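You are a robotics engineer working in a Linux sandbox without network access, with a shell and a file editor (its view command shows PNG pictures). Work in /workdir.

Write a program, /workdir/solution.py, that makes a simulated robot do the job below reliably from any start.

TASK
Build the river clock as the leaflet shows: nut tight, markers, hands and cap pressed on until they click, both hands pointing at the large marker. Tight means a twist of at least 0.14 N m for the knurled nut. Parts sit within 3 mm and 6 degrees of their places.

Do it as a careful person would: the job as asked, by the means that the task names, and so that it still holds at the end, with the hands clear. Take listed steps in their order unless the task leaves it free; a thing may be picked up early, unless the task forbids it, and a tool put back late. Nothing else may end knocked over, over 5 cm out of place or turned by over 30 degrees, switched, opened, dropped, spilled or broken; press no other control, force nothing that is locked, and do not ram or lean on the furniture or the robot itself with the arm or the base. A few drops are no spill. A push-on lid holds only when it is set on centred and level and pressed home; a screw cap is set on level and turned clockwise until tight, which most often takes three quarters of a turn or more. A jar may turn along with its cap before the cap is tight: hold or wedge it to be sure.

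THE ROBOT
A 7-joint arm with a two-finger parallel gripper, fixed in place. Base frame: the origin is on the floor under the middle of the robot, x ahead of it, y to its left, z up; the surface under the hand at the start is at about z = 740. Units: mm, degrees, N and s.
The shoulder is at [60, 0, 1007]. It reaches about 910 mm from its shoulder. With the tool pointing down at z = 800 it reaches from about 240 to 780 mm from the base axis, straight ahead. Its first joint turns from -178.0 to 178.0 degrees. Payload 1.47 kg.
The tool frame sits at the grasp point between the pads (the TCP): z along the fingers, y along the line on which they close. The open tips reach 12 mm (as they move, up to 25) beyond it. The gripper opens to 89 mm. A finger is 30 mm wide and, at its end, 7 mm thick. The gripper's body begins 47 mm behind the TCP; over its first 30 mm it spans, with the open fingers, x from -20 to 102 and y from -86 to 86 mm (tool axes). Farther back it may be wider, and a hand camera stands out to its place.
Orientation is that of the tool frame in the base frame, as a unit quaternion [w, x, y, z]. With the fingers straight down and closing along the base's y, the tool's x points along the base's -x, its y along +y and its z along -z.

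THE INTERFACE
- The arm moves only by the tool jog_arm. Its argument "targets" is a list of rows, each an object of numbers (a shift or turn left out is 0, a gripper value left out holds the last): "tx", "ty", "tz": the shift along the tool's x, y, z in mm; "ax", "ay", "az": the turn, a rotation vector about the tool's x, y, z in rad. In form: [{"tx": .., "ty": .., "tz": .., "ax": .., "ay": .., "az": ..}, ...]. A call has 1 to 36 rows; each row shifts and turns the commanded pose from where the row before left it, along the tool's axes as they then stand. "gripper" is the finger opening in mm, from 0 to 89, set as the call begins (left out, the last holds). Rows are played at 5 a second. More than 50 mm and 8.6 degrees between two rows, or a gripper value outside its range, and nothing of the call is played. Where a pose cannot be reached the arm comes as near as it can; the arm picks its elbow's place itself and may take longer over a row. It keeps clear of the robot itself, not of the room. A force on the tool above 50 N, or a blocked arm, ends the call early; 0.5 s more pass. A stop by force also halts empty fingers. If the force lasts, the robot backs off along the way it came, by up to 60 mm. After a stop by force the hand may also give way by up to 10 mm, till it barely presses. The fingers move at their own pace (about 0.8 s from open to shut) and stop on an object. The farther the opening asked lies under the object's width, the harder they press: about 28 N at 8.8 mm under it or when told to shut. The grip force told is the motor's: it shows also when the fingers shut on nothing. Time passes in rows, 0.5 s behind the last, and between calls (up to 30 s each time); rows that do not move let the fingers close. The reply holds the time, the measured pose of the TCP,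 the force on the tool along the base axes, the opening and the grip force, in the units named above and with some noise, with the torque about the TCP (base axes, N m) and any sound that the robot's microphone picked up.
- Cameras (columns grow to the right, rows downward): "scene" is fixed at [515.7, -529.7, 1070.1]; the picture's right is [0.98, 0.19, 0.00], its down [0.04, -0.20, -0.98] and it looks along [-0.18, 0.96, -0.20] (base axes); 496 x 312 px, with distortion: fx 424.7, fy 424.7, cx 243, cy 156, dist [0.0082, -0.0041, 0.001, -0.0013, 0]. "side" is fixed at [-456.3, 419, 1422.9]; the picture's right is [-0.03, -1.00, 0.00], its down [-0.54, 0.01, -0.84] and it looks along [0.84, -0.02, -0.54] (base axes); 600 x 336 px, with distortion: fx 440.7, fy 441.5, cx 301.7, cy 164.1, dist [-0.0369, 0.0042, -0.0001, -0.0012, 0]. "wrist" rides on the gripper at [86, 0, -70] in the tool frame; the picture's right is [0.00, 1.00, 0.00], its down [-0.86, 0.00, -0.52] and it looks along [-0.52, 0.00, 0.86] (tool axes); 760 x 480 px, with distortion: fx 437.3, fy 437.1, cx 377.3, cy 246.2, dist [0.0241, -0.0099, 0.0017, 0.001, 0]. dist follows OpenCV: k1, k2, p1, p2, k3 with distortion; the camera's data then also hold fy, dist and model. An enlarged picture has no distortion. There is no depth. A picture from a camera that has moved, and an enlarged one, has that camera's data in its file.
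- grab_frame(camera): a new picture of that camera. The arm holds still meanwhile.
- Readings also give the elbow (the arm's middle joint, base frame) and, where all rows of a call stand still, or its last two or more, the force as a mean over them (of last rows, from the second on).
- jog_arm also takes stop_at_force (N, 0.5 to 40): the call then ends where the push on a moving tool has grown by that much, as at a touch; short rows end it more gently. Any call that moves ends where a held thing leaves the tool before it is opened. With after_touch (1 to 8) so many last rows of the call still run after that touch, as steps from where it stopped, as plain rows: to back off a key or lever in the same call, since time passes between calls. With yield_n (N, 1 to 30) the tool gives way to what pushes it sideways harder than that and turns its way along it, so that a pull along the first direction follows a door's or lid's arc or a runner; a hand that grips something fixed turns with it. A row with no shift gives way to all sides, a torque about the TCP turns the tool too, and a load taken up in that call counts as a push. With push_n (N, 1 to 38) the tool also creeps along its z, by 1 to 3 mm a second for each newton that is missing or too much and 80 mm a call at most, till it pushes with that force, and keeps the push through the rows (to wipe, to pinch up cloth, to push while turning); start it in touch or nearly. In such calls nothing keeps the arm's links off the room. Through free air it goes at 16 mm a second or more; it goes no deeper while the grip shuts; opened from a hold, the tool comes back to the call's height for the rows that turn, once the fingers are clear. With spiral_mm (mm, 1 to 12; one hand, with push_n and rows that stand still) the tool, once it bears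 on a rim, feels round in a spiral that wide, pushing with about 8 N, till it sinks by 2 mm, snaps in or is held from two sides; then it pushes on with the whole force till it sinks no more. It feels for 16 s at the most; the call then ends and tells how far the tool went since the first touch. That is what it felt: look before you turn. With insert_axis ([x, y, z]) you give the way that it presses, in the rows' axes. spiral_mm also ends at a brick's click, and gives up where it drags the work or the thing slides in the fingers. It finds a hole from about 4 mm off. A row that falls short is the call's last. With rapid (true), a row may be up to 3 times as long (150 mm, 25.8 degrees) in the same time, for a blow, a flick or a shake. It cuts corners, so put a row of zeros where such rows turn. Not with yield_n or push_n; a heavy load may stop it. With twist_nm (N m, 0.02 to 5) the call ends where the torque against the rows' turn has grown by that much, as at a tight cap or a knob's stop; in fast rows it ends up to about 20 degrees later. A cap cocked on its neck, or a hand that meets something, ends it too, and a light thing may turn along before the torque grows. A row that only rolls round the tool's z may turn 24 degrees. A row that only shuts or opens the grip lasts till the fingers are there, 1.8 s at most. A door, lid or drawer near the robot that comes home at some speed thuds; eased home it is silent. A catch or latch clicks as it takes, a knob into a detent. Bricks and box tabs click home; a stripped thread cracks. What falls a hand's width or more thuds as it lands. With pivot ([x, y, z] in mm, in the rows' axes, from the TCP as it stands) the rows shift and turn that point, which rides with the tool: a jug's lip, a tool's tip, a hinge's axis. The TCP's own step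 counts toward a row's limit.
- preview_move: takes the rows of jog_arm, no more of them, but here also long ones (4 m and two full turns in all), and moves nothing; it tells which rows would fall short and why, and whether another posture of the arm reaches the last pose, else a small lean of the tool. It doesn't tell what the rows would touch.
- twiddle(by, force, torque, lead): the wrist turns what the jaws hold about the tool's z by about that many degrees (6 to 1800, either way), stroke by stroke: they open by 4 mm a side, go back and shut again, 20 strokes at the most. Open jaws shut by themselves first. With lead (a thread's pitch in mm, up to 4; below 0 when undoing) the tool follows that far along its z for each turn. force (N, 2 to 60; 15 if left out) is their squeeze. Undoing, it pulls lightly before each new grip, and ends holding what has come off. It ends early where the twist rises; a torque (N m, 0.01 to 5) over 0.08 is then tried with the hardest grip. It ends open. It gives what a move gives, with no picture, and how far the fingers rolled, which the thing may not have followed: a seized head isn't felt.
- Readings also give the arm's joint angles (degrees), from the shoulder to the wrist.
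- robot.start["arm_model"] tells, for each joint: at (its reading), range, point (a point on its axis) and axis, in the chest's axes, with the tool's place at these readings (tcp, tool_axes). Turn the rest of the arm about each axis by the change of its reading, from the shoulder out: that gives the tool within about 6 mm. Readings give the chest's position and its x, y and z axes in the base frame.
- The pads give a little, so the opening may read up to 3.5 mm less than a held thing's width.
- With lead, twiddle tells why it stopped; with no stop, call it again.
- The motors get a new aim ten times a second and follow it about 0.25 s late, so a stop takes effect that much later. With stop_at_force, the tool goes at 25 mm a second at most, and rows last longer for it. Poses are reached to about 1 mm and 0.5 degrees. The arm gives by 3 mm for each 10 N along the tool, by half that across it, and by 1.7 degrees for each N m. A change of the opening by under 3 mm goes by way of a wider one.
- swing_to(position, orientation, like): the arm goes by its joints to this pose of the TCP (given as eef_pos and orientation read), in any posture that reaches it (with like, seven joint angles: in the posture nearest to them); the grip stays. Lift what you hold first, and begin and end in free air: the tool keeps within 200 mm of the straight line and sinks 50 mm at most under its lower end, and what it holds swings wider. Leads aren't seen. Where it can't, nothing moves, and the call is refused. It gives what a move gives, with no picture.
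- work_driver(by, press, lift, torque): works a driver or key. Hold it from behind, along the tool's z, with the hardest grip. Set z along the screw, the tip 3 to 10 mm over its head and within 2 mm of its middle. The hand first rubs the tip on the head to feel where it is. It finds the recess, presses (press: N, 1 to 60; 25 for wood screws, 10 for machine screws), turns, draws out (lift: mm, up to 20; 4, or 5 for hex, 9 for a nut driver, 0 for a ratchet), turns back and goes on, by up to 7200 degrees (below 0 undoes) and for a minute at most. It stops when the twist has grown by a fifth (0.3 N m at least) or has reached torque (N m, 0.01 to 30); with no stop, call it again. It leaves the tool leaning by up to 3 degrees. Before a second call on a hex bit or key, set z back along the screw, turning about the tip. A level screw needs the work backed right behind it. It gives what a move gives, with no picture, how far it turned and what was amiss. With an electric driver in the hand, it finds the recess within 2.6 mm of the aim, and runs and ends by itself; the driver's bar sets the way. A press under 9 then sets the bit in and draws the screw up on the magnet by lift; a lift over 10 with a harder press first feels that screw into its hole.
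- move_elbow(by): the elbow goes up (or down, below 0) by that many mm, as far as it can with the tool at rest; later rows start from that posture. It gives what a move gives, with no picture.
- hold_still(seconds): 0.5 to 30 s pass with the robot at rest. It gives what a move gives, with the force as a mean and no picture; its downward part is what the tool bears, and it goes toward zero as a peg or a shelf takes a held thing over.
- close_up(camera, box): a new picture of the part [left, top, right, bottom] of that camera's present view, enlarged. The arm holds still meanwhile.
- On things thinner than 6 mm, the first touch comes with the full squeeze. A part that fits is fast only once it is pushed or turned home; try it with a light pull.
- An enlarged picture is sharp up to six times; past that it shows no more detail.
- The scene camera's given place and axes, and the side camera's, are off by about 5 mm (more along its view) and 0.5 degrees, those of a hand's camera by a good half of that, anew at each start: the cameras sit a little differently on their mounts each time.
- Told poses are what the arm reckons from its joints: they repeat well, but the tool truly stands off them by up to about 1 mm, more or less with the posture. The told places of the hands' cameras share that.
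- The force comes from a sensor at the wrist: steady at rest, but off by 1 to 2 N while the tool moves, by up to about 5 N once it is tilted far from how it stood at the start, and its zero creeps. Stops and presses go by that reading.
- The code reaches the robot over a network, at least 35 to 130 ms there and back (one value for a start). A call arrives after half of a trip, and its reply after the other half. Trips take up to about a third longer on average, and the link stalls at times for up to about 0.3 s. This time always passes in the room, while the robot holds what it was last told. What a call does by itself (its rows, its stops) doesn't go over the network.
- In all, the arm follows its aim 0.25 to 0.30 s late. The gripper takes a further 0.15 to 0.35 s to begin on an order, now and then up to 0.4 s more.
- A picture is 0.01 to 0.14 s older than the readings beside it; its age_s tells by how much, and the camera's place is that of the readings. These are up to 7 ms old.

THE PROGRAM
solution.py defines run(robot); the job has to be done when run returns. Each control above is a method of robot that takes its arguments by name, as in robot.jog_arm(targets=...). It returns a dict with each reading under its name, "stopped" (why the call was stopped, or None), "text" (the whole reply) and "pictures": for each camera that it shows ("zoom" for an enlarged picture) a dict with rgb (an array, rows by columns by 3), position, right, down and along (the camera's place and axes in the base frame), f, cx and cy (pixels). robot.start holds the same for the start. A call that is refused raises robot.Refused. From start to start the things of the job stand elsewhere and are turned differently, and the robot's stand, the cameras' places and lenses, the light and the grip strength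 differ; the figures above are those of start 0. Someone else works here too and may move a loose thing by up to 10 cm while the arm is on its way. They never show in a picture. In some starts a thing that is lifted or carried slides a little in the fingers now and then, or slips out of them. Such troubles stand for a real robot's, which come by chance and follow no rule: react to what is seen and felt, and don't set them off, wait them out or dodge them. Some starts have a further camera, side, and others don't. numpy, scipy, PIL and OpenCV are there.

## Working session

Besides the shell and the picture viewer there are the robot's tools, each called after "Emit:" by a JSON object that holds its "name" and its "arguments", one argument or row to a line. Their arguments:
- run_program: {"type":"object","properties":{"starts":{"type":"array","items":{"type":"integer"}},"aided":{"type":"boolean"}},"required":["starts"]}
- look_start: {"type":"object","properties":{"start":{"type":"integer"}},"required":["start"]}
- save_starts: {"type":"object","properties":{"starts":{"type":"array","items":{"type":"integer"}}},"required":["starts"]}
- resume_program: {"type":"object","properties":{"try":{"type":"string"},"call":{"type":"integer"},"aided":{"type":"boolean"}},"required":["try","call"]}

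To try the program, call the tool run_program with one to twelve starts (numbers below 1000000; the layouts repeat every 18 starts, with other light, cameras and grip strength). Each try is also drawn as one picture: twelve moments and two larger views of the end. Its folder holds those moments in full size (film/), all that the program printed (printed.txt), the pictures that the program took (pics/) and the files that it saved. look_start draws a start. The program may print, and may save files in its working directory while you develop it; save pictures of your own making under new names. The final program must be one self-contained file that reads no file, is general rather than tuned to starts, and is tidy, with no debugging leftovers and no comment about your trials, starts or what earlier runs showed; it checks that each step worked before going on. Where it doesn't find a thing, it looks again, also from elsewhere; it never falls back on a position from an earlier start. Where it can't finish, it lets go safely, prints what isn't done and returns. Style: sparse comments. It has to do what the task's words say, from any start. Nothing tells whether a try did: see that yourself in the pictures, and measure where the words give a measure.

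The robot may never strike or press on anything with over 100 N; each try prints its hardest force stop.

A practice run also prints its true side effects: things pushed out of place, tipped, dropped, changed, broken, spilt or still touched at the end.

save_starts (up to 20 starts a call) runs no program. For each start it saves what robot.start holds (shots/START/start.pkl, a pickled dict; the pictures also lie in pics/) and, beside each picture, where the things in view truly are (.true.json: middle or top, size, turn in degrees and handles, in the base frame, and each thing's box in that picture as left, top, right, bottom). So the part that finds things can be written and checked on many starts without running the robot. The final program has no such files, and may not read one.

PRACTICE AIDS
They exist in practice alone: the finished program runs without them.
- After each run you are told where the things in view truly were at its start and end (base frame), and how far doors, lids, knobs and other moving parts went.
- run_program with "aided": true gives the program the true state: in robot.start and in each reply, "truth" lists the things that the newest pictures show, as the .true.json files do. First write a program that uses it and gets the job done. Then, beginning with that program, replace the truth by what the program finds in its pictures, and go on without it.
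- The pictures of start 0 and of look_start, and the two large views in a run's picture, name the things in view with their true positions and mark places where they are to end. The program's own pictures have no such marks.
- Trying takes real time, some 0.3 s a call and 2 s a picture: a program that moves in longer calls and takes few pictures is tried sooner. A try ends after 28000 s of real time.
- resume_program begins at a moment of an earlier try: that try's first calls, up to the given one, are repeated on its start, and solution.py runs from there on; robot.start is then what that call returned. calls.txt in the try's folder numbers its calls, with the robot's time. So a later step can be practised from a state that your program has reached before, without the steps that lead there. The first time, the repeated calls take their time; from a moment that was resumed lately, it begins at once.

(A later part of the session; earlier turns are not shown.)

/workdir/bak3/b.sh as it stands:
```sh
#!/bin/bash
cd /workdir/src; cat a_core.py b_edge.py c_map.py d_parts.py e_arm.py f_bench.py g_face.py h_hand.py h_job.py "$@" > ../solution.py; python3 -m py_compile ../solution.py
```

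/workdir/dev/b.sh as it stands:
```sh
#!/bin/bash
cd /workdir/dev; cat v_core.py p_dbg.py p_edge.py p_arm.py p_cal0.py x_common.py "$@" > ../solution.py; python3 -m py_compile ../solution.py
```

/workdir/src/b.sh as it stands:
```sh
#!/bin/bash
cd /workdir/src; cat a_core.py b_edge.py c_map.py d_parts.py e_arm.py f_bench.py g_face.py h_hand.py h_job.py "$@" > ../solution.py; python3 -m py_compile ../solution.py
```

Emit:
{"name": "run_program", "arguments": {
  "starts": [129,135,141],
  "aided": true
}}

```text
start 129: the program ran to its end; ended at 3221 s after 1554 calls; force stops 0; side effects: none; picture: runs/064_start129/film.png
truly, at the start (base frame, mm): clock movement middle [739.0, 33.0, 774.0], turned -40.0 degrees; clock face middle [340.0, 561.0, 771.0], turned -6.0 degrees; washer middle [651.0, 70.0, 767.0], turned -135.0 degrees; large hour marker middle [483.0, 191.0, 748.0], turned 19.0 degrees; small hour marker middle [459.0, 162.0, 748.0], turned 14.0 degrees; small hour marker middle [552.0, 237.0, 748.0], turned -169.0 degrees; small hour marker middle [481.0, 130.0, 748.0], turned 25.0 degrees; knurled nut middle [609.0, 271.0, 744.0], turned 175.0 degrees; hour hand middle [651.0, 155.0, 744.0], turned 9.0 degrees; minute hand middle [714.0, 231.0, 744.0], turned 5.0 degrees; center cap middle [674.0, 288.0, 745.0], turned 116.0 degrees; drilled block middle [594.0, 127.0, 753.0], turned -45.0 degrees
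truly, at the end (base frame, mm): clock movement middle [484.0, 385.0, 786.0], turned -45.0 degrees; clock face middle [488.0, 388.0, 777.0], turned -45.0 degrees; washer middle [484.0, 384.0, 785.0], turned -136.0 degrees; large hour marker middle [528.0, 428.0, 785.0], turned 72.0 degrees; small hour marker middle [440.0, 341.0, 785.0], turned 36.0 degrees; small hour marker middle [528.0, 340.0, 785.0], turned -129.0 degrees; small hour marker middle [441.0, 429.0, 785.0], turned 52.0 degrees; knurled nut middle [484.0, 385.0, 790.0], turned 24.0 degrees; hour hand middle [495.0, 395.0, 802.0], turned -46.0 degrees; minute hand middle [618.0, 265.0, 742.0], turned 116.0 degrees; center cap middle [499.0, 376.0, 789.0], turned 139.0 degrees

start 135: the program ran to its end; ended at 1310 s after 707 calls; force stops 0; side effects: none; picture: runs/064_start135/film.png
truly, at the start (base frame, mm): clock movement middle [690.0, 62.0, 774.0], turned -78.0 degrees; clock face middle [221.0, 460.0, 771.0], turned -47.0 degrees; washer middle [502.0, 57.0, 767.0], turned -140.0 degrees; large hour marker middle [475.0, 180.0, 748.0], turned -128.0 degrees; small hour marker middle [390.0, 56.0, 748.0], turned 145.0 degrees; small hour marker middle [557.0, 32.0, 748.0], turned -66.0 degrees; small hour marker middle [527.0, -24.0, 748.0], turned -13.0 degrees; knurled nut middle [466.0, 225.0, 744.0], turned -175.0 degrees; hour hand middle [562.0, 242.0, 744.0], turned 110.0 degrees; minute hand middle [656.0, 213.0, 744.0], turned 4.0 degrees; center cap middle [497.0, 182.0, 745.0], turned -138.0 degrees; drilled block middle [450.0, 118.0, 753.0], turned -50.0 degrees; leaflet middle [599.0, 477.0, 873.0], turned -47.0 degrees; drying rest middle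 [217.0, 456.0, 752.0], turned -59.0 degrees
truly, at the end (base frame, mm): clock movement middle [378.0, 351.0, 786.0], turned -45.0 degrees; clock face middle [382.0, 355.0, 777.0], turned -46.0 degrees; washer middle [378.0, 350.0, 785.0], turned -136.0 degrees; large hour marker middle [423.0, 394.0, 785.0], turned 158.0 degrees; small hour marker middle [334.0, 308.0, 785.0], turned 180.0 degrees; small hour marker middle [421.0, 306.0, 785.0], turned -45.0 degrees; small hour marker middle [335.0, 395.0, 785.0], turned 20.0 degrees; knurled nut middle [378.0, 351.0, 790.0], turned 8.0 degrees; hour hand middle [489.0, 301.0, 744.0], turned -45.0 degrees; minute hand middle [393.0, 366.0, 811.0], turned -45.0 degrees; center cap middle [378.0, 351.0, 820.0], turned -105.0 degrees; leaflet middle [599.0, 477.0, 873.0], turned -47.0 degrees; drying rest middle [217.0, 456.0, 752.0], turned -59.0 degrees; drilled block middle [450.0, 118.0, 753.0], turned -50.0 degrees

start 141: the program ran to its end; ended at 1741 s after 915 calls; force stops 0; side effects: none; picture: runs/064_start141/film.png
truly, at the start (base frame, mm): clock movement middle [645.0, -51.0, 774.0], turned -121.0 degrees; clock face middle [256.0, 428.0, 771.0], turned -43.0 degrees; washer middle [581.0, -1.0, 767.0], turned -135.0 degrees; large hour marker middle [380.0, 111.0, 748.0], turned -169.0 degrees; small hour marker middle [313.0, 182.0, 748.0], turned -17.0 degrees; small hour marker middle [474.0, 40.0, 746.0], turned -46.0 degrees; small hour marker middle [579.0, 241.0, 748.0], turned -27.0 degrees; knurled nut middle [520.0, 188.0, 744.0], turned 159.0 degrees; hour hand middle [653.0, 294.0, 744.0], turned -21.0 degrees; minute hand middle [677.0, 64.0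, 744.0], turned -58.0 degrees; center cap middle [555.0, 273.0, 745.0], turned -173.0 degrees; drilled block middle [523.0, 57.0, 753.0], turned -45.0 degrees
truly, at the end (base frame, mm): clock movement middle [414.0, 315.0, 786.0], turned -45.0 degrees; clock face middle [418.0, 319.0, 777.0], turned -45.0 degrees; washer middle [414.0, 315.0, 785.0], turned -130.0 degrees; large hour marker middle [458.0, 359.0, 785.0], turned -128.0 degrees; small hour marker middle [399.0, 350.0, 792.0], turned -35.0 degrees; small hour marker middle [370.0, 359.0, 785.0], turned -135.0 degrees; small hour marker middle [371.0, 271.0, 785.0], turned 56.0 degrees; knurled nut middle [414.0, 315.0, 790.0], turned 38.0 degrees; hour hand middle [424.0, 326.0, 802.0], turned -44.0 degrees; minute hand middle [429.0, 331.0, 811.0], turned -44.0 degrees; center cap middle [359.0, 344.0, 790.0], turned 8.0 degrees
```

```bash
cd /workdir; cd src; ./b.sh; cd ..; for s in 129 135 141; do echo == $s; grep '^\* \|^!!' runs/064_start$s/log.txt | sed -n '/STEP OK washer/,$p' | grep -v 'hold\|\* face\|\* shaft\|seated True\|lowered\|nut height\|twist\|tilted' | cut -c1-130 | awk '{k=$1 $2 $3 $4 $5; if (k==p) n++; else n=0; p=k; if (n<2) print}' | head -95; done
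```

```text
== 129
* STEP OK washer
* locate True nut 609.1,270.4,739.9 0.0 axis 0.0,0.0,1.0 TRUE-est -0.1,0.6,0.1 yaw 175.0 tilt 0
* took nut 609.1,270.4,767.6 yaw 26 lean 0 w 22/35
* DROPPED nut 7 20
!! nut: dropped
* locate True nut 576.4,295.2,739.8 0.0 axis 0.0,0.0,1.0 TRUE-est 0.6,0.8,0.2 yaw -146.0 tilt 180
* took nut 576.4,295.2,767.5 yaw -30 lean 0 w 22/35
* STEP OK nut
* locate True small marker 552.6,236.7,740.7 0.0 axis 0.0,0.0,1.0 TRUE-est -0.6,0.3,-0.7 yaw -169.0 tilt 0
* took small marker 552.6,236.7,775.3 yaw 33 lean 0 w 12/25
* DROPPED marker at 3 6 10
!! marker at 3: dropped
* locate True small marker 606.0,261.6,746.7 147.6 axis -0.7,0.7,0.1 TRUE-est -6.0,5.4,-9.7 yaw -132.0 tilt 90
* took small marker 588.9,277.8,767.2 yaw 136 lean 0 w 12/25
* locate True small marker 485.1,318.1,784.6 0.0 axis 0.0,0.0,1.0 TRUE-est -0.1,-0.1,-0.6 yaw -136.0 tilt 0
* took small marker 485.1,318.1,819.3 yaw 37 lean 0 w 12/25
* STEP OK marker at 3
* locate True cap 674.1,287.3,741.0 0.0 axis 0.0,0.0,1.0 TRUE-est -0.1,0.7,-1.0 yaw 116.0 tilt 0
* locate True large marker 483.0,190.3,740.7 0.0 axis 0.0,0.0,1.0 TRUE-est 0.0,0.7,-0.7 yaw 19.0 tilt 0
* locate True small marker 459.9,161.5,741.0 0.0 axis 0.0,0.0,1.0 TRUE-est -0.9,0.5,-1.0 yaw 14.0 tilt 0
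* took small marker 459.9,161.5,775.7 yaw 22 lean 0 w 12/25
* STEP OK marker at 6
* locate True small marker 481.5,129.5,740.9 0.0 axis 0.0,0.0,1.0 TRUE-est -0.5,0.5,-0.9 yaw 25.0 tilt 0
* took small marker 481.5,129.5,775.5 yaw 17 lean 0 w 12/25
* DROPPED marker at 9 18 19
!! marker at 9: dropped
* locate False stud 426.2,435.4,784.2 0.0 axis 0.0,0.0,1.0 
* locate True small marker 441.4,427.8,778.0 0.0 axis 0.0,0.0,1.0 TRUE-est -0.4,0.2,-1.0 yaw 54.0 tilt 0
* took small marker 441.4,427.8,812.6 yaw 48 lean 0 w 12/25
* STEP OK marker at 9
* locate True large marker 482.9,190.1,740.6 0.0 axis 0.0,0.0,1.0 TRUE-est 0.1,0.9,-0.6 yaw 19.0 tilt 0
* took large marker 482.9,190.1,775.3 yaw 24 lean 0 w 16/29
* DROPPED marker at 12 11 19
!! marker at 12: dropped
* locate True large marker 513.0,348.3,784.6 0.0 axis 0.0,0.0,1.0 TRUE-est -0.0,0.7,-0.6 yaw 13.0 tilt 0
* took large marker 513.0,348.3,819.3 yaw -15 lean 0 w 16/29
* STEP OK marker at 12
* locate True hour hand 654.2,139.3,740.4 99.3 axis 0.0,0.0,1.0 TRUE-est -0.8,0.9,-0.4 yaw 9.0 tilt 0
* took hour hand 654.2,139.3,769.1 yaw 32 lean 0 w 16/29
* DROPPED hour hand 16 19
!! hour hand: dropped
* locate True hour hand 460.0,423.7,792.1 -38.2 axis 0.6,0.8,0.0 TRUE-est 4.6,-17.4,-12.1 yaw -39.0 tilt 90
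* took hour hand 471.7,438.6,810.3 yaw 52 lean 0 w 16/29
* locate True hour hand 422.4,204.0,740.1 4.8 axis 0.0,0.0,1.0 TRUE-est -0.3,0.7,-0.1 yaw -85.0 tilt 0
* took hour hand 422.4,204.0,768.8 yaw 27 lean 0 w 16/29
* STEP OK hour hand
* locate True minute hand 715.6,208.6,740.2 94.4 axis 0.0,0.0,1.0 TRUE-est 0.3,0.4,-0.2 yaw 5.0 tilt 0
* took minute hand 715.6,208.6,768.8 yaw 27 lean 0 w 14/27
* DROPPED minute hand 8 19
!! minute hand: dropped
* locate False minute hand 592.5,327.1,740.0 -32.1 axis 0.0,0.0,1.0 TRUE-est -4.3,4.9,-7.0 yaw -126.0 tilt 171
* locate True minute hand 622.8,305.7,748.9 143.0 axis 0.2,-0.0,-1.0 TRUE-est -34.6,26.3,-15.9 yaw -126.0 tilt 171
* took minute hand 623.4,305.6,769.6 yaw 323 lean 0 w 14/27
* locate True minute hand 598.6,253.7,749.5 -64.5 axis 0.0,0.1,-1.0 TRUE-est 17.4,-38.8,-16.5 yaw 24.0 tilt 171
* took minute hand 598.7,254.2,770.2 yaw -65 lean 0 w 14/27
* locate True minute hand 597.8,255.4,749.1 23.5 axis -0.1,0.0,-1.0 TRUE-est 39.4,18.2,-16.1 yaw 113.0 tilt 171
* took minute hand 597.2,255.5,769.8 yaw 23 lean 0 w 14/27
* locate True minute hand 599.6,255.0,749.0 26.5 axis -0.1,-0.0,-1.0 TRUE-est 38.1,19.7,-16.0 yaw 116.0 tilt 171
* took minute hand 599.0,255.0,769.7 yaw 26 lean 0 w 14/27
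* locate True minute hand 598.6,256.6,749.2 28.7 axis -0.1,-0.1,-1.0 TRUE-est 37.6,21.0,-16.2 yaw 119.0 tilt 171
* took minute hand 598.3,256.2,769.9 yaw 29 lean 0 w 14/27
* locate True minute hand 599.3,255.9,749.0 26.5 axis -0.1,-0.1,-1.0 TRUE-est 38.3,20.1,-16.0 yaw 117.0 tilt 171
* took minute hand 598.9,255.5,769.7 yaw 26 lean 0 w 14/27
* locate True minute hand 600.0,254.9,749.2 28.0 axis -0.2,0.0,-1.0 TRUE-est 37.4,21.4,-16.2 yaw 118.0 tilt 171
* took minute hand 599.4,254.9,769.9 yaw 28 lean 0 w 14/27
* locate True minute hand 599.0,254.9,749.2 25.4 axis -0.1,0.0,-1.0 TRUE-est 38.9,19.4,-16.2 yaw 115.0 tilt 171
* took minute hand 598.4,254.9,769.9 yaw 25 lean 0 w 14/27
* locate True minute hand 599.3,254.2,749.4 26.1 axis -0.1,-0.0,-1.0 TRUE-est 38.5,19.5,-16.4 yaw 116.0 tilt 171
* took minute hand 598.7,254.1,770.1 yaw 26 lean 0 w 14/27
* locate True minute hand 599.0,255.6,749.0 24.9 axis -0.1,0.0,-1.0 TRUE-est 38.9,18.7,-16.0 yaw 115.0 tilt 171
* took minute hand 598.5,255.6,769.7 yaw 25 lean 0 w 14/27
* locate True minute hand 598.9,254.7,748.9 25.0 axis -0.1,0.0,-1.0 TRUE-est 39.0,19.6,-15.9 yaw 115.0 tilt 171
* took minute hand 598.3,254.8,769.6 yaw 25 lean 0 w 14/27
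* locate True minute hand 599.9,255.6,749.3 26.0 axis -0.1,0.0,-1.0 TRUE-est 38.8,20.0,-16.3 yaw 116.0 tilt 171
* took minute hand 599.3,255.6,770.0 yaw 26 lean 0 w 14/27
* locate True minute hand 598.7,255.2,749.1 26.7 axis -0.1,-0.1,-1.0 TRUE-est 37.9,19.8,-16.1 yaw 117.0 tilt 171
* took minute hand 598.3,254.8,769.8 yaw 27 lean 0 w 14/27
* locate True minute hand 598.9,256.0,749.0 26.8 axis -0.1,-0.1,-1.0 TRUE-est 38.7,20.0,-16.0 yaw 117.0 tilt 171
* took minute hand 598.5,255.6,769.7 yaw 27 lean 0 w 14/27
* locate True minute hand 599.9,254.4,749.7 27.6 axis -0.1,0.0,-1.0 TRUE-est 37.7,20.6,-16.7 yaw 117.0 tilt 171
* took minute hand 599.3,254.4,770.4 yaw 28 lean 0 w 14/27
* locate True minute hand 598.8,255.0,749.0 27.2 axis -0.1,-0.1,-1.0 TRUE-est 38.7,20.3,-16.0 yaw 118.0 tilt 171
* took minute hand 598.4,254.6,769.7 yaw 27 lean 0 w 14/27
* locate True minute hand 599.8,254.9,749.7 27.2 axis -0.1,-0.0,-1.0 TRUE-est 37.8,20.1,-16.7 yaw 117.0 tilt 171
* took minute hand 599.2,254.9,770.4 yaw 27 lean 0 w 14/27
* locate True minute hand 598.7,254.6,749.5 25.9 axis -0.1,-0.0,-1.0 TRUE-est 38.1,20.0,-16.5 yaw 116.0 tilt 171
* took minute hand 598.1,254.6,770.2 yaw 26 lean 0 w 14/27
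* locate True minute hand 598.7,255.2,749.2 26.1 axis -0.1,0.0,-1.0 TRUE-est 38.1,19.5,-16.2 yaw 116.0 tilt 171
* took minute hand 598.1,255.2,769.9 yaw 26 lean 0 w 14/27
!! minute hand: no minute hand could be found and taken
* locate True minute hand 599.3,255.8,748.8 26.7 axis -0.1,-0.1,-1.0 TRUE-est 38.3,20.2,-15.8 yaw 117.0 tilt 171
* took minute hand 598.9,255.3,769.5 yaw 27 lean 0 w 14/27
* locate True minute hand 598.8,255.2,749.1 25.8 axis -0.1,-0.1,-1.0 TRUE-est 39.0,19.4,-16.1 yaw 116.0 tilt 171
* took minute hand 598.4,254.8,769.8 yaw 26 lean 0 w 14/27
* locate True minute hand 599.8,254.5,749.2 27.9 axis -0.1,-0.0,-1.0 TRUE-est 37.6,20.8,-16.2 yaw 118.0 tilt 171
== 135
* STEP OK washer
* locate True nut 466.2,225.0,739.5 0.0 axis 0.0,0.0,1.0 TRUE-est -0.2,-0.0,0.5 yaw -175.0 tilt 0
* took nut 466.2,225.0,767.1 yaw 21 lean 0 w 22/35
* DROPPED nut 6 20
!! nut: dropped
* locate True nut 446.1,257.2,739.2 0.0 axis 0.0,0.0,1.0 TRUE-est -0.1,-0.2,0.8 yaw -173.0 tilt 180
* took nut 451.4,252.6,766.8 yaw -41 lean 0 w 22/35
* locate True nut 485.9,244.9,739.5 0.0 axis 0.0,0.0,1.0 TRUE-est -0.9,0.1,0.5 yaw -102.0 tilt 180
* took nut 485.9,244.9,767.1 yaw 30 lean 0 w 22/35
* STEP OK nut
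* locate True large marker 475.2,179.4,756.0 180.0 axis 0.0,0.0,-1.0 TRUE-est -0.2,0.6,-16.0 yaw -128.0 tilt 180
* locate True cap 497.0,181.5,740.6 0.0 axis 0.0,0.0,1.0 TRUE-est -0.0,0.5,-0.6 yaw -138.0 tilt 0
* locate True small marker 558.1,31.9,740.7 0.0 axis 0.0,0.0,1.0 TRUE-est -1.1,0.1,-0.7 yaw -66.0 tilt 0
* took small marker 558.1,31.9,775.3 yaw 4 lean 0 w 12/25
* DROPPED marker at 3 14 20
!! marker at 3: dropped
* locate True small marker 474.4,201.0,746.9 108.2 axis -0.4,0.9,0.0 TRUE-est -4.4,7.0,-8.9 yaw 26.0 tilt 90
* took small marker 464.2,222.1,767.3 yaw 116 lean 0 w 12/25
* locate True small marker 377.7,284.7,784.8 0.0 axis 0.0,0.0,1.0 TRUE-est -0.7,-0.7,-0.8 yaw -48.0 tilt 0
* took small marker 377.7,284.7,819.5 yaw 42 lean 0 w 12/25
* STEP OK marker at 3
* locate True small marker 390.5,55.8,740.2 0.0 axis 0.0,0.0,1.0 TRUE-est -0.5,0.2,-0.2 yaw 145.0 tilt 0
* took small marker 390.5,55.8,774.8 yaw 10 lean 0 w 12/25
* STEP OK marker at 6
* locate True small marker 527.5,-24.2,740.5 0.0 axis 0.0,0.0,1.0 TRUE-est -0.5,0.2,-0.5 yaw -13.0 tilt 0
* took small marker 527.5,-24.2,775.2 yaw -3 lean 0 w 12/25
* DROPPED marker at 9 25 29
!! marker at 9: dropped
* locate False stud 322.3,402.5,784.0 0.0 axis 0.0,0.0,1.0 
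* locate True small marker 347.6,372.1,784.4 0.0 axis 0.0,0.0,1.0 TRUE-est -0.6,-0.1,-0.4 yaw 29.0 tilt 0
* took small marker 347.6,372.1,819.0 yaw 52 lean 0 w 12/25
* STEP OK marker at 9
* locate True large marker 475.1,179.6,756.2 180.0 axis 0.0,0.0,-1.0 TRUE-est -0.1,0.4,-16.2 yaw -128.0 tilt 180
* took large marker 485.9,181.2,766.9 yaw 8 lean 0 w 16/29
* locate True large marker 493.4,224.7,748.2 99.2 axis -0.3,1.0,0.0 TRUE-est -2.4,8.3,-10.2 yaw 15.0 tilt 90
* took large marker 487.4,247.4,766.7 yaw 105 lean 0 w 16/29
* locate True large marker 377.3,284.0,784.2 0.0 axis 0.0,0.0,1.0 TRUE-est -0.3,-0.0,-0.2 yaw 110.0 tilt 0
* took large marker 377.3,284.0,818.9 yaw 42 lean 0 w 16/29
* DROPPED marker at 12 7 9
!! marker at 12: dropped
* locate True large marker 426.3,397.2,792.8 74.7 axis 0.3,1.0,0.0 TRUE-est 1.7,7.8,-11.8 yaw 166.0 tilt 90
* took large marker 432.2,419.9,811.3 yaw 75 lean 0 w 16/29
* locate True large marker 377.5,284.6,784.2 0.0 axis 0.0,0.0,1.0 TRUE-est -0.5,-0.6,-0.2 yaw 155.0 tilt 0
* took large marker 377.5,284.6,818.9 yaw 42 lean 0 w 16/29
* STEP OK marker at 12
* locate True hour hand 576.8,247.2,740.3 -159.9 axis 0.0,0.0,1.0 TRUE-est -0.7,-0.0,-0.3 yaw 110.0 tilt 0
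* took hour hand 576.8,247.2,769.0 yaw -227 lean 0 w 16/29
* DROPPED hour hand 6 23
!! hour hand: dropped
* locate True hour hand 507.1,317.4,748.5 -135.9 axis 0.0,0.0,-1.0 TRUE-est -21.9,-20.8,-8.5 yaw -46.0 tilt 180
!! hour hand: the fingers missed the hour hand
* locate True hour hand 500.7,313.9,748.2 -132.6 axis 0.0,0.0,-1.0 TRUE-est -20.7,-22.0,-8.2 yaw -42.0 tilt 180
!! hour hand: the fingers missed the hour hand
* locate True hour hand 502.2,315.4,748.9 -131.7 axis 0.0,0.0,-1.0 TRUE-est -20.0,-22.7,-8.9 yaw -41.0 tilt 180
!! hour hand: the fingers missed the hour hand
* STEP FAILED hour hand 4 attempts at the hour hand failed
* locate True minute hand 658.1,191.0,739.9 93.4 axis 0.0,0.0,1.0 TRUE-est -0.6,0.0,0.1 yaw 4.0 tilt 0
* took minute hand 658.1,191.0,768.6 yaw 26 lean 0 w 14/27
* DROPPED minute hand 9 23
!! minute hand: dropped
* locate True minute hand 568.1,257.6,740.3 124.7 axis 0.0,0.0,1.0 TRUE-est -0.5,0.4,-0.3 yaw 35.0 tilt 0
* took minute hand 568.1,257.6,768.9 yaw 102 lean 0 w 14/27
* STEP OK minute hand
* locate True cap 497.0,181.6,740.3 0.0 axis 0.0,0.0,1.0 TRUE-est -0.0,0.4,-0.3 yaw -138.0 tilt 0
* took cap 497.0,181.6,767.5 yaw 23 lean 0 w 12/25
* DROPPED cap 7 15
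!! cap: dropped
* locate True cap 423.2,287.0,789.2 101.5 axis -0.6,0.8,0.1 TRUE-est -2.2,4.0,-7.2 yaw -144.0 tilt 84
* took cap 424.7,284.9,812.3 yaw 304 lean 12 w 12/25
* locate True cap 470.7,208.9,745.6 76.0 axis -0.5,0.9,0.1 TRUE-est -2.7,4.1,-7.6 yaw -150.0 tilt 84
* took cap 462.0,224.6,766.1 yaw 119 lean 0 w 12/25
* locate True cap 470.4,209.8,740.4 0.0 axis 0.0,0.0,1.0 TRUE-est -0.4,0.2,-0.4 yaw -123.0 tilt 0
* took cap 470.4,209.8,767.5 yaw 27 lean 0 w 12/25
* STEP OK cap
!! The clock is built.
== 141
* STEP OK washer
* locate True nut 520.2,187.5,739.7 0.0 axis 0.0,0.0,1.0 TRUE-est -0.2,0.5,0.3 yaw 159.0 tilt 0
* took nut 520.2,187.5,767.4 yaw 22 lean 0 w 22/35
* DROPPED nut 7 20
!! nut: dropped
* locate True nut 475.3,239.6,751.4 0.0 axis 0.0,0.0,1.0 TRUE-est -0.3,0.4,0.6 yaw -152.0 tilt 0
!! nut: the fingers met something beside the nut
* locate True nut 475.3,239.6,751.8 0.0 axis 0.0,0.0,1.0 TRUE-est -0.3,0.4,0.2 yaw -152.0 tilt 0
* took nut 475.3,239.6,779.5 yaw -53 lean 0 w 22/35
* STEP OK nut
* locate True cap 554.7,273.1,740.9 0.0 axis 0.0,0.0,1.0 TRUE-est 0.3,-0.1,-0.9 yaw -173.0 tilt 0
* locate True small marker 579.5,241.1,740.7 0.0 axis 0.0,0.0,1.0 TRUE-est -0.5,-0.1,-0.7 yaw -27.0 tilt 0
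* took small marker 579.5,241.1,775.3 yaw 25 lean 0 w 12/25
* DROPPED marker at 3 7 9
!! marker at 3: dropped
* locate True small marker 313.7,182.1,741.2 0.0 axis 0.0,0.0,1.0 TRUE-est -0.7,-0.1,-1.2 yaw -17.0 tilt 0
* took small marker 313.7,182.1,775.8 yaw 36 lean 0 w 12/25
!! marker at 3: the small marker does not click
* locate True small marker 492.8,180.7,746.5 18.1 axis 0.9,0.4,0.0 TRUE-est 7.2,3.3,-8.5 yaw -67.0 tilt 90
* took small marker 514.4,189.8,766.9 yaw 23 lean 0 w 12/25
* locate True small marker 413.1,248.0,784.8 0.0 axis 0.0,0.0,1.0 TRUE-est -0.1,0.0,-0.8 yaw 67.0 tilt 0
* took small marker 413.1,248.0,819.5 yaw 35 lean 0 w 12/25
* STEP OK marker at 3
* locate True small marker 540.0,222.6,746.3 -85.5 axis 0.9,-0.5,0.1 TRUE-est 6.0,-4.6,-8.3 yaw -119.0 tilt 90
* took small marker 560.6,211.2,767.0 yaw -29 lean 0 w 12/25
* locate True small marker 414.0,248.0,784.4 0.0 axis 0.0,0.0,1.0 TRUE-est -0.0,0.0,-0.4 yaw 46.0 tilt 0
* took small marker 414.0,248.0,819.1 yaw 35 lean 0 w 12/25
* STEP OK marker at 6
* locate True large marker 380.3,111.6,740.7 0.0 axis 0.0,0.0,1.0 TRUE-est -0.3,-0.6,-0.7 yaw -169.0 tilt 0
* locate True small marker 479.9,45.7,746.0 48.6 axis -0.7,-0.7,-0.0 TRUE-est -5.9,-5.7,-7.0 yaw -46.0 tilt 90
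* took small marker 462.5,29.9,765.8 yaw -138 lean 0 w 12/25
* locate True small marker 415.4,247.3,784.7 0.0 axis 0.0,0.0,1.0 TRUE-est -0.4,-0.3,-0.7 yaw -145.0 tilt 0
* took small marker 415.4,247.3,819.4 yaw 35 lean 0 w 12/25
* DROPPED marker at 9 8 9
!! marker at 9: dropped
* locate True small marker 370.7,359.5,790.3 -85.6 axis -0.4,0.9,-0.1 TRUE-est -3.7,7.5,-7.3 yaw -158.0 tilt 90
* took small marker 360.4,380.6,809.7 yaw 116 lean 0 w 12/25
* locate True small marker 415.3,247.8,784.7 0.0 axis 0.0,0.0,1.0 TRUE-est -0.3,-0.8,-0.7 yaw -146.0 tilt 0
* took small marker 415.3,247.8,819.3 yaw 35 lean 0 w 12/25
* STEP OK marker at 9
* locate True large marker 380.2,111.6,740.5 0.0 axis 0.0,0.0,1.0 TRUE-est -0.2,-0.6,-0.5 yaw -169.0 tilt 0
* took large marker 380.2,111.6,775.2 yaw 19 lean 0 w 16/29
* DROPPED marker at 12 6 17
!! marker at 12: dropped
* locate True large marker 375.0,110.8,748.3 -20.0 axis 1.0,-0.2,0.0 TRUE-est 8.0,-1.8,-10.3 yaw 76.0 tilt 90
* took large marker 397.9,105.5,766.9 yaw -13 lean 0 w 16/29
* locate True large marker 414.5,248.9,784.9 0.0 axis 0.0,0.0,1.0 TRUE-est -0.5,0.1,-0.9 yaw -78.0 tilt 0
* took large marker 414.5,248.9,819.5 yaw 35 lean 0 w 16/29
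* STEP OK marker at 12
* locate True hour hand 647.9,279.7,740.3 68.9 axis 0.0,0.0,1.0 TRUE-est -0.2,0.3,-0.3 yaw -21.0 tilt 0
* took hour hand 647.9,279.7,769.0 yaw 46 lean 0 w 16/29
* DROPPED hour hand 18 19
!! hour hand: dropped
* locate False hour hand 434.5,330.2,784.2 -152.6 axis 0.0,0.0,1.0 TRUE-est -21.1,-15.4,13.8 yaw -57.0 tilt 0
* locate True hour hand 413.0,314.9,798.8 33.2 axis 0.0,0.0,1.0 TRUE-est 0.4,-0.0,-0.8 yaw -57.0 tilt 0
* locate True hour hand 413.2,314.7,799.2 33.0 axis 0.0,0.0,1.0 TRUE-est 0.2,0.1,-1.2 yaw -57.0 tilt 0
* took hour hand 413.2,314.7,827.9 yaw 11 lean 0 w 16/29
* STEP OK hour hand
* locate True minute hand 658.8,52.2,740.5 32.2 axis 0.0,0.0,1.0 TRUE-est -0.4,0.1,-0.5 yaw -58.0 tilt 0
* took minute hand 658.8,52.2,769.2 yaw 10 lean 0 w 14/27
* DROPPED minute hand 15 22
!! minute hand: dropped
* locate True minute hand 462.8,259.1,784.0 36.5 axis 0.0,0.0,1.0 TRUE-est -0.4,-0.3,0.0 yaw -53.0 tilt 0
* took minute hand 462.8,259.1,812.6 yaw 104 lean 0 w 14/27
* STEP OK minute hand
* locate True cap 554.7,273.2,741.2 0.0 axis 0.0,0.0,1.0 TRUE-est 0.3,-0.2,-1.2 yaw -173.0 tilt 0
* took cap 554.7,273.2,768.3 yaw 29 lean 0 w 12/25
* DROPPED cap 11 14
!! cap: dropped
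* locate False stud 399.5,349.2,784.4 0.0 axis 0.0,0.0,1.0 
* locate False stud 99.5,435.2,740.0 0.0 axis 0.0,0.0,1.0 
* locate False cap 414.1,315.4,783.5 45.0 axis 0.0,0.0,1.0 TRUE-est -55.1,28.6,-0.5 yaw 8.0 tilt 90
* locate False stud 341.5,767.2,740.0 0.0 axis 0.0,0.0,1.0 
* locate False stud 307.5,699.2,740.0 0.0 axis 0.0,0.0,1.0 
* locate False stud 383.5,125.2,740.0 0.0 axis 0.0,0.0,1.0 
!! cap: no cap could be found and taken
* locate False stud 399.5,349.2,784.4 0.0 axis 0.0,0.0,1.0 
* locate False stud 101.5,437.2,740.0 0.0 axis 0.0,0.0,1.0 
* locate False cap 414.1,315.3,783.5 45.0 axis 0.0,0.0,1.0 TRUE-est -55.1,28.7,-0.5 yaw 8.0 tilt 90
* locate False stud 343.5,765.2,740.0 0.0 axis 0.0,0.0,1.0 
* locate False stud 307.5,703.2,740.0 0.0 axis 0.0,0.0,1.0 
* locate False stud 365.5,145.2,740.0 0.0 axis 0.0,0.0,1.0 
!! cap: no cap could be found and taken
* locate False stud 399.5,349.2,784.4 0.0 axis 0.0,0.0,1.0 
* locate False stud 83.5,427.2,740.0 0.0 axis 0.0,0.0,1.0 
* locate False cap 414.0,315.3,783.5 45.0 axis 0.0,0.0,1.0 TRUE-est -55.0,28.7,-0.5 yaw 8.0 tilt 90
* locate False stud 495.5,-90.8,740.0 0.0 axis 0.0,0.0,1.0 
* locate False stud 979.5,27.2,740.0 0.0 axis 0.0,0.0,1.0 
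* locate False stud 97.5,439.2,740.0 0.0 axis 0.0,0.0,1.0 
!! cap: no cap could be found and taken
* STEP FAILED cap 4 attempts at the cap failed
!! The clock is built.
```

```bash
cd /workdir/src; ls -la; cat b.sh; wc -l *.py; cat ../rep.sh
```

```text
total 480
drwxr-xr-x  2 agent agent  4096 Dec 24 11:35 .
drwxr-xr-x 13 agent agent  4096 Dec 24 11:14 ..
-rw-r--r--  1 agent agent  3042 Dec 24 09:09 a_core.py
-rwxr-xr-x  1 agent agent   182 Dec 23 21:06 b.sh
-rw-r--r--  1 agent agent  4583 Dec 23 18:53 b_edge.py
-rw-r--r--  1 agent agent  7208 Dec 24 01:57 c_map.py
-rw-r--r--  1 agent agent 18059 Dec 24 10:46 d_parts.py
-rw-r--r--  1 agent agent  1354 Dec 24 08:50 ds.py
-rw-r--r--  1 agent agent  8326 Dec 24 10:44 e0.txt
-rw-r--r--  1 agent agent  8446 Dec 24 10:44 e1.txt
-rw-r--r--  1 agent agent  5079 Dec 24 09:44 e2.txt
-rw-r--r--  1 agent agent  9601 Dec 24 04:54 e_arm.py
-rw-r--r--  1 agent agent   787 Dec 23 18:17 ed.py
-rw-r--r--  1 agent agent  1995 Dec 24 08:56 ev.py
-rw-r--r--  1 agent agent   430 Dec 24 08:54 ev2.py
-rw-r--r--  1 agent agent  1136 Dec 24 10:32 ev3.py
-rw-r--r--  1 agent agent  1060 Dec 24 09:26 ev4.py
-rw-r--r--  1 agent agent   932 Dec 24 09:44 ev5.py
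-rw-r--r--  1 agent agent   992 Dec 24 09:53 ev6.py
-rw-r--r--  1 agent agent  1137 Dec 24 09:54 ev7.py
-rw-r--r--  1 agent agent  1165 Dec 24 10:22 ev8.py
-rw-r--r--  1 agent agent  3967 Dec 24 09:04 f0.txt
-rw-r--r--  1 agent agent  3946 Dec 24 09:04 f1.txt
-rw-r--r--  1 agent agent 18945 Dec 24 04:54 f_bench.py
-rw-r--r--  1 agent agent  6044 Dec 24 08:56 fe.py
-rw-r--r--  1 agent agent  2235 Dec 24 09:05 fit.py
-rw-r--r--  1 agent agent  5932 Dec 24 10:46 g_face.py
-rw-r--r--  1 agent agent 18497 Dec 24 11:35 h_hand.py
-rw-r--r--  1 agent agent 18889 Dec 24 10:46 h_job.py
-rwxr-xr-x  1 agent agent    92 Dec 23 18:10 l.sh
-rw-r--r--  1 agent agent  3422 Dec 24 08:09 lab.py
-rw-r--r--  1 agent agent  6755 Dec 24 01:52 o1.txt
-rw-r--r--  1 agent agent  6829 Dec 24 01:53 o2.txt
-rw-r--r--  1 agent agent   506 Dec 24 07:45 pv.py
-rw-r--r--  1 agent agent   736 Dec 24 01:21 q.py
-rw-r--r--  1 agent agent   373 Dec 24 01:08 q2.py
-rw-r--r--  1 agent agent   616 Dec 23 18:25 show.py
-rw-r--r--  1 agent agent   518 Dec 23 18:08 t1.py
-rw-r--r--  1 agent agent  1539 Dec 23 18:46 t10.py
-rw-r--r--  1 agent agent   430 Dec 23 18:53 t11.py
-rw-r--r--  1 agent agent   612 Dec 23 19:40 t12.py
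-rw-r--r--  1 agent agent  1150 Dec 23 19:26 t13.py
-rw-r--r--  1 agent agent   405 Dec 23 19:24 t14.py
-rw-r--r--  1 agent agent  1278 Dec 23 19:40 t15.py
-rw-r--r--  1 agent agent   822 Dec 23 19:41 t16.py
-rw-r--r--  1 agent agent  1026 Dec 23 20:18 t17.py
-rw-r--r--  1 agent agent   652 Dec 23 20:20 t18.py
-rw-r--r--  1 agent agent  1168 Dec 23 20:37 t19.py
-rw-r--r--  1 agent agent  1067 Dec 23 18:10 t2.py
-rw-r--r--  1 agent agent   861 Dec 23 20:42 t20.py
-rw-r--r--  1 agent agent   894 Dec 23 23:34 t21.py
-rw-r--r--  1 agent agent  2362 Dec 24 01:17 t22.py
-rw-r--r--  1 agent agent  3992 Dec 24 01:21 t23.py
-rw-r--r--  1 agent agent  1384 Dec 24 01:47 t24.py
-rw-r--r--  1 agent agent  1184 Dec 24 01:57 t25.py
-rw-r--r--  1 agent agent  1180 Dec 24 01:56 t26.py
-rw-r--r--  1 agent agent   919 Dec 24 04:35 t27.py
-rw-r--r--  1 agent agent  1610 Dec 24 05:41 t28.py
-rw-r--r--  1 agent agent  2017 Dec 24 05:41 t29.py
-rw-r--r--  1 agent agent   499 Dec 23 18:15 t3.py
-rw-r--r--  1 agent agent   826 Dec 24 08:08 t30.py
-rw-r--r--  1 agent agent   373 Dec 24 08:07 t31.py
-rw-r--r--  1 agent agent   327 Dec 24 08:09 t32.py
-rw-r--r--  1 agent agent   329 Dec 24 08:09 t33.py
-rw-r--r--  1 agent agent  1408 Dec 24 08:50 t34.py
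-rw-r--r--  1 agent agent   542 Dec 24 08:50 t35.py
-rw-r--r--  1 agent agent   788 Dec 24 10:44 t36.py
-rw-r--r--  1 agent agent   615 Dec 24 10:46 t37.py
-rw-r--r--  1 agent agent   398 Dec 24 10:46 t38.py
-rw-r--r--  1 agent agent   702 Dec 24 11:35 t39.py
-rw-r--r--  1 agent agent   864 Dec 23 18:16 t4.py
-rw-r--r--  1 agent agent   345 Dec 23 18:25 t5.py
-rw-r--r--  1 agent agent   900 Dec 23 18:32 t6.py
-rw-r--r--  1 agent agent  1218 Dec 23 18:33 t7.py
-rw-r--r--  1 agent agent   877 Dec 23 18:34 t8.py
-rw-r--r--  1 agent agent  1676 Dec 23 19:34 t9.py
-rw-r--r--  1 agent agent 19033 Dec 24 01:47 x1.py
-rw-r--r--  1 agent agent  2989 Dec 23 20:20 x2.py
-rw-r--r--  1 agent agent  6797 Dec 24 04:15 z_dbg.py
-rw-r--r--  1 agent agent  1395 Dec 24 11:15 z_drop.py
-rw-r--r--  1 agent agent  1149 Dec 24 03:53 z_exp.py
-rw-r--r--  1 agent agent    61 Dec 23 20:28 z_face.py
-rw-r--r--  1 agent agent   243 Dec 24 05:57 z_mis.py
-rw-r--r--  1 agent agent  1429 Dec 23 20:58 z_nut.py
-rw-r--r--  1 agent agent   305 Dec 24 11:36 z_w2.py
-rw-r--r--  1 agent agent  2305 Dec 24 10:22 z_wash.py
#!/bin/bash
cd /workdir/src; cat a_core.py b_edge.py c_map.py d_parts.py e_arm.py f_bench.py g_face.py h_hand.py h_job.py "$@" > ../solution.py; python3 -m py_compile ../solution.py
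    95 a_core.py
    96 b_edge.py
   173 c_map.py
   352 d_parts.py
    21 ds.py
   204 e_arm.py
    10 ed.py
    30 ev.py
    13 ev2.py
    16 ev3.py
    15 ev4.py
    12 ev5.py
    15 ev6.py
    20 ev7.py
    15 ev8.py
   333 f_bench.py
    90 fe.py
    33 fit.py
    92 g_face.py
   345 h_hand.py
   378 h_job.py
    61 lab.py
     8 pv.py
    13 q.py
     9 q2.py
    11 show.py
    12 t1.py
    30 t10.py
     7 t11.py
    10 t12.py
    16 t13.py
     9 t14.py
    18 t15.py
    13 t16.py
    17 t17.py
    16 t18.py
    19 t19.py
    15 t2.py
    12 t20.py
    15 t21.py
    29 t22.py
    58 t23.py
    20 t24.py
    23 t25.py
    19 t26.py
    12 t27.py
    24 t28.py
    31 t29.py
     8 t3.py
    15 t30.py
     9 t31.py
     7 t32.py
     6 t33.py
    21 t34.py
    12 t35.py
    13 t36.py
     8 t37.py
    10 t38.py
     9 t39.py
    15 t4.py
     6 t5.py
    14 t6.py
    17 t7.py
    15 t8.py
    27 t9.py
   320 x1.py
    42 x2.py
    93 z_dbg.py
    30 z_drop.py
    22 z_exp.py
     2 z_face.py
     7 z_mis.py
    29 z_nut.py
     8 z_w2.py
    30 z_wash.py
  3680 total
#!/bin/bash
cd /workdir; n=$(ls runs | tail -1 | cut -c1-3); date
for d in runs/${n}_*; do echo "${d#runs/}: $(grep "^!!\|^\* twist\|locate False\|seated False" $d/log.txt 2>/dev/null | sed 's/the arm stopped on its way: stopped in row [0-9]*: //; s/; the commanded.*//; s/^\* //; s/\(locate False [a-z ]*\).*/\1/' | cut -c1-110 | tr '\n' '|') $(cat $d/printed.txt | tr '\n' '|' | cut -c1-600)"; done
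```

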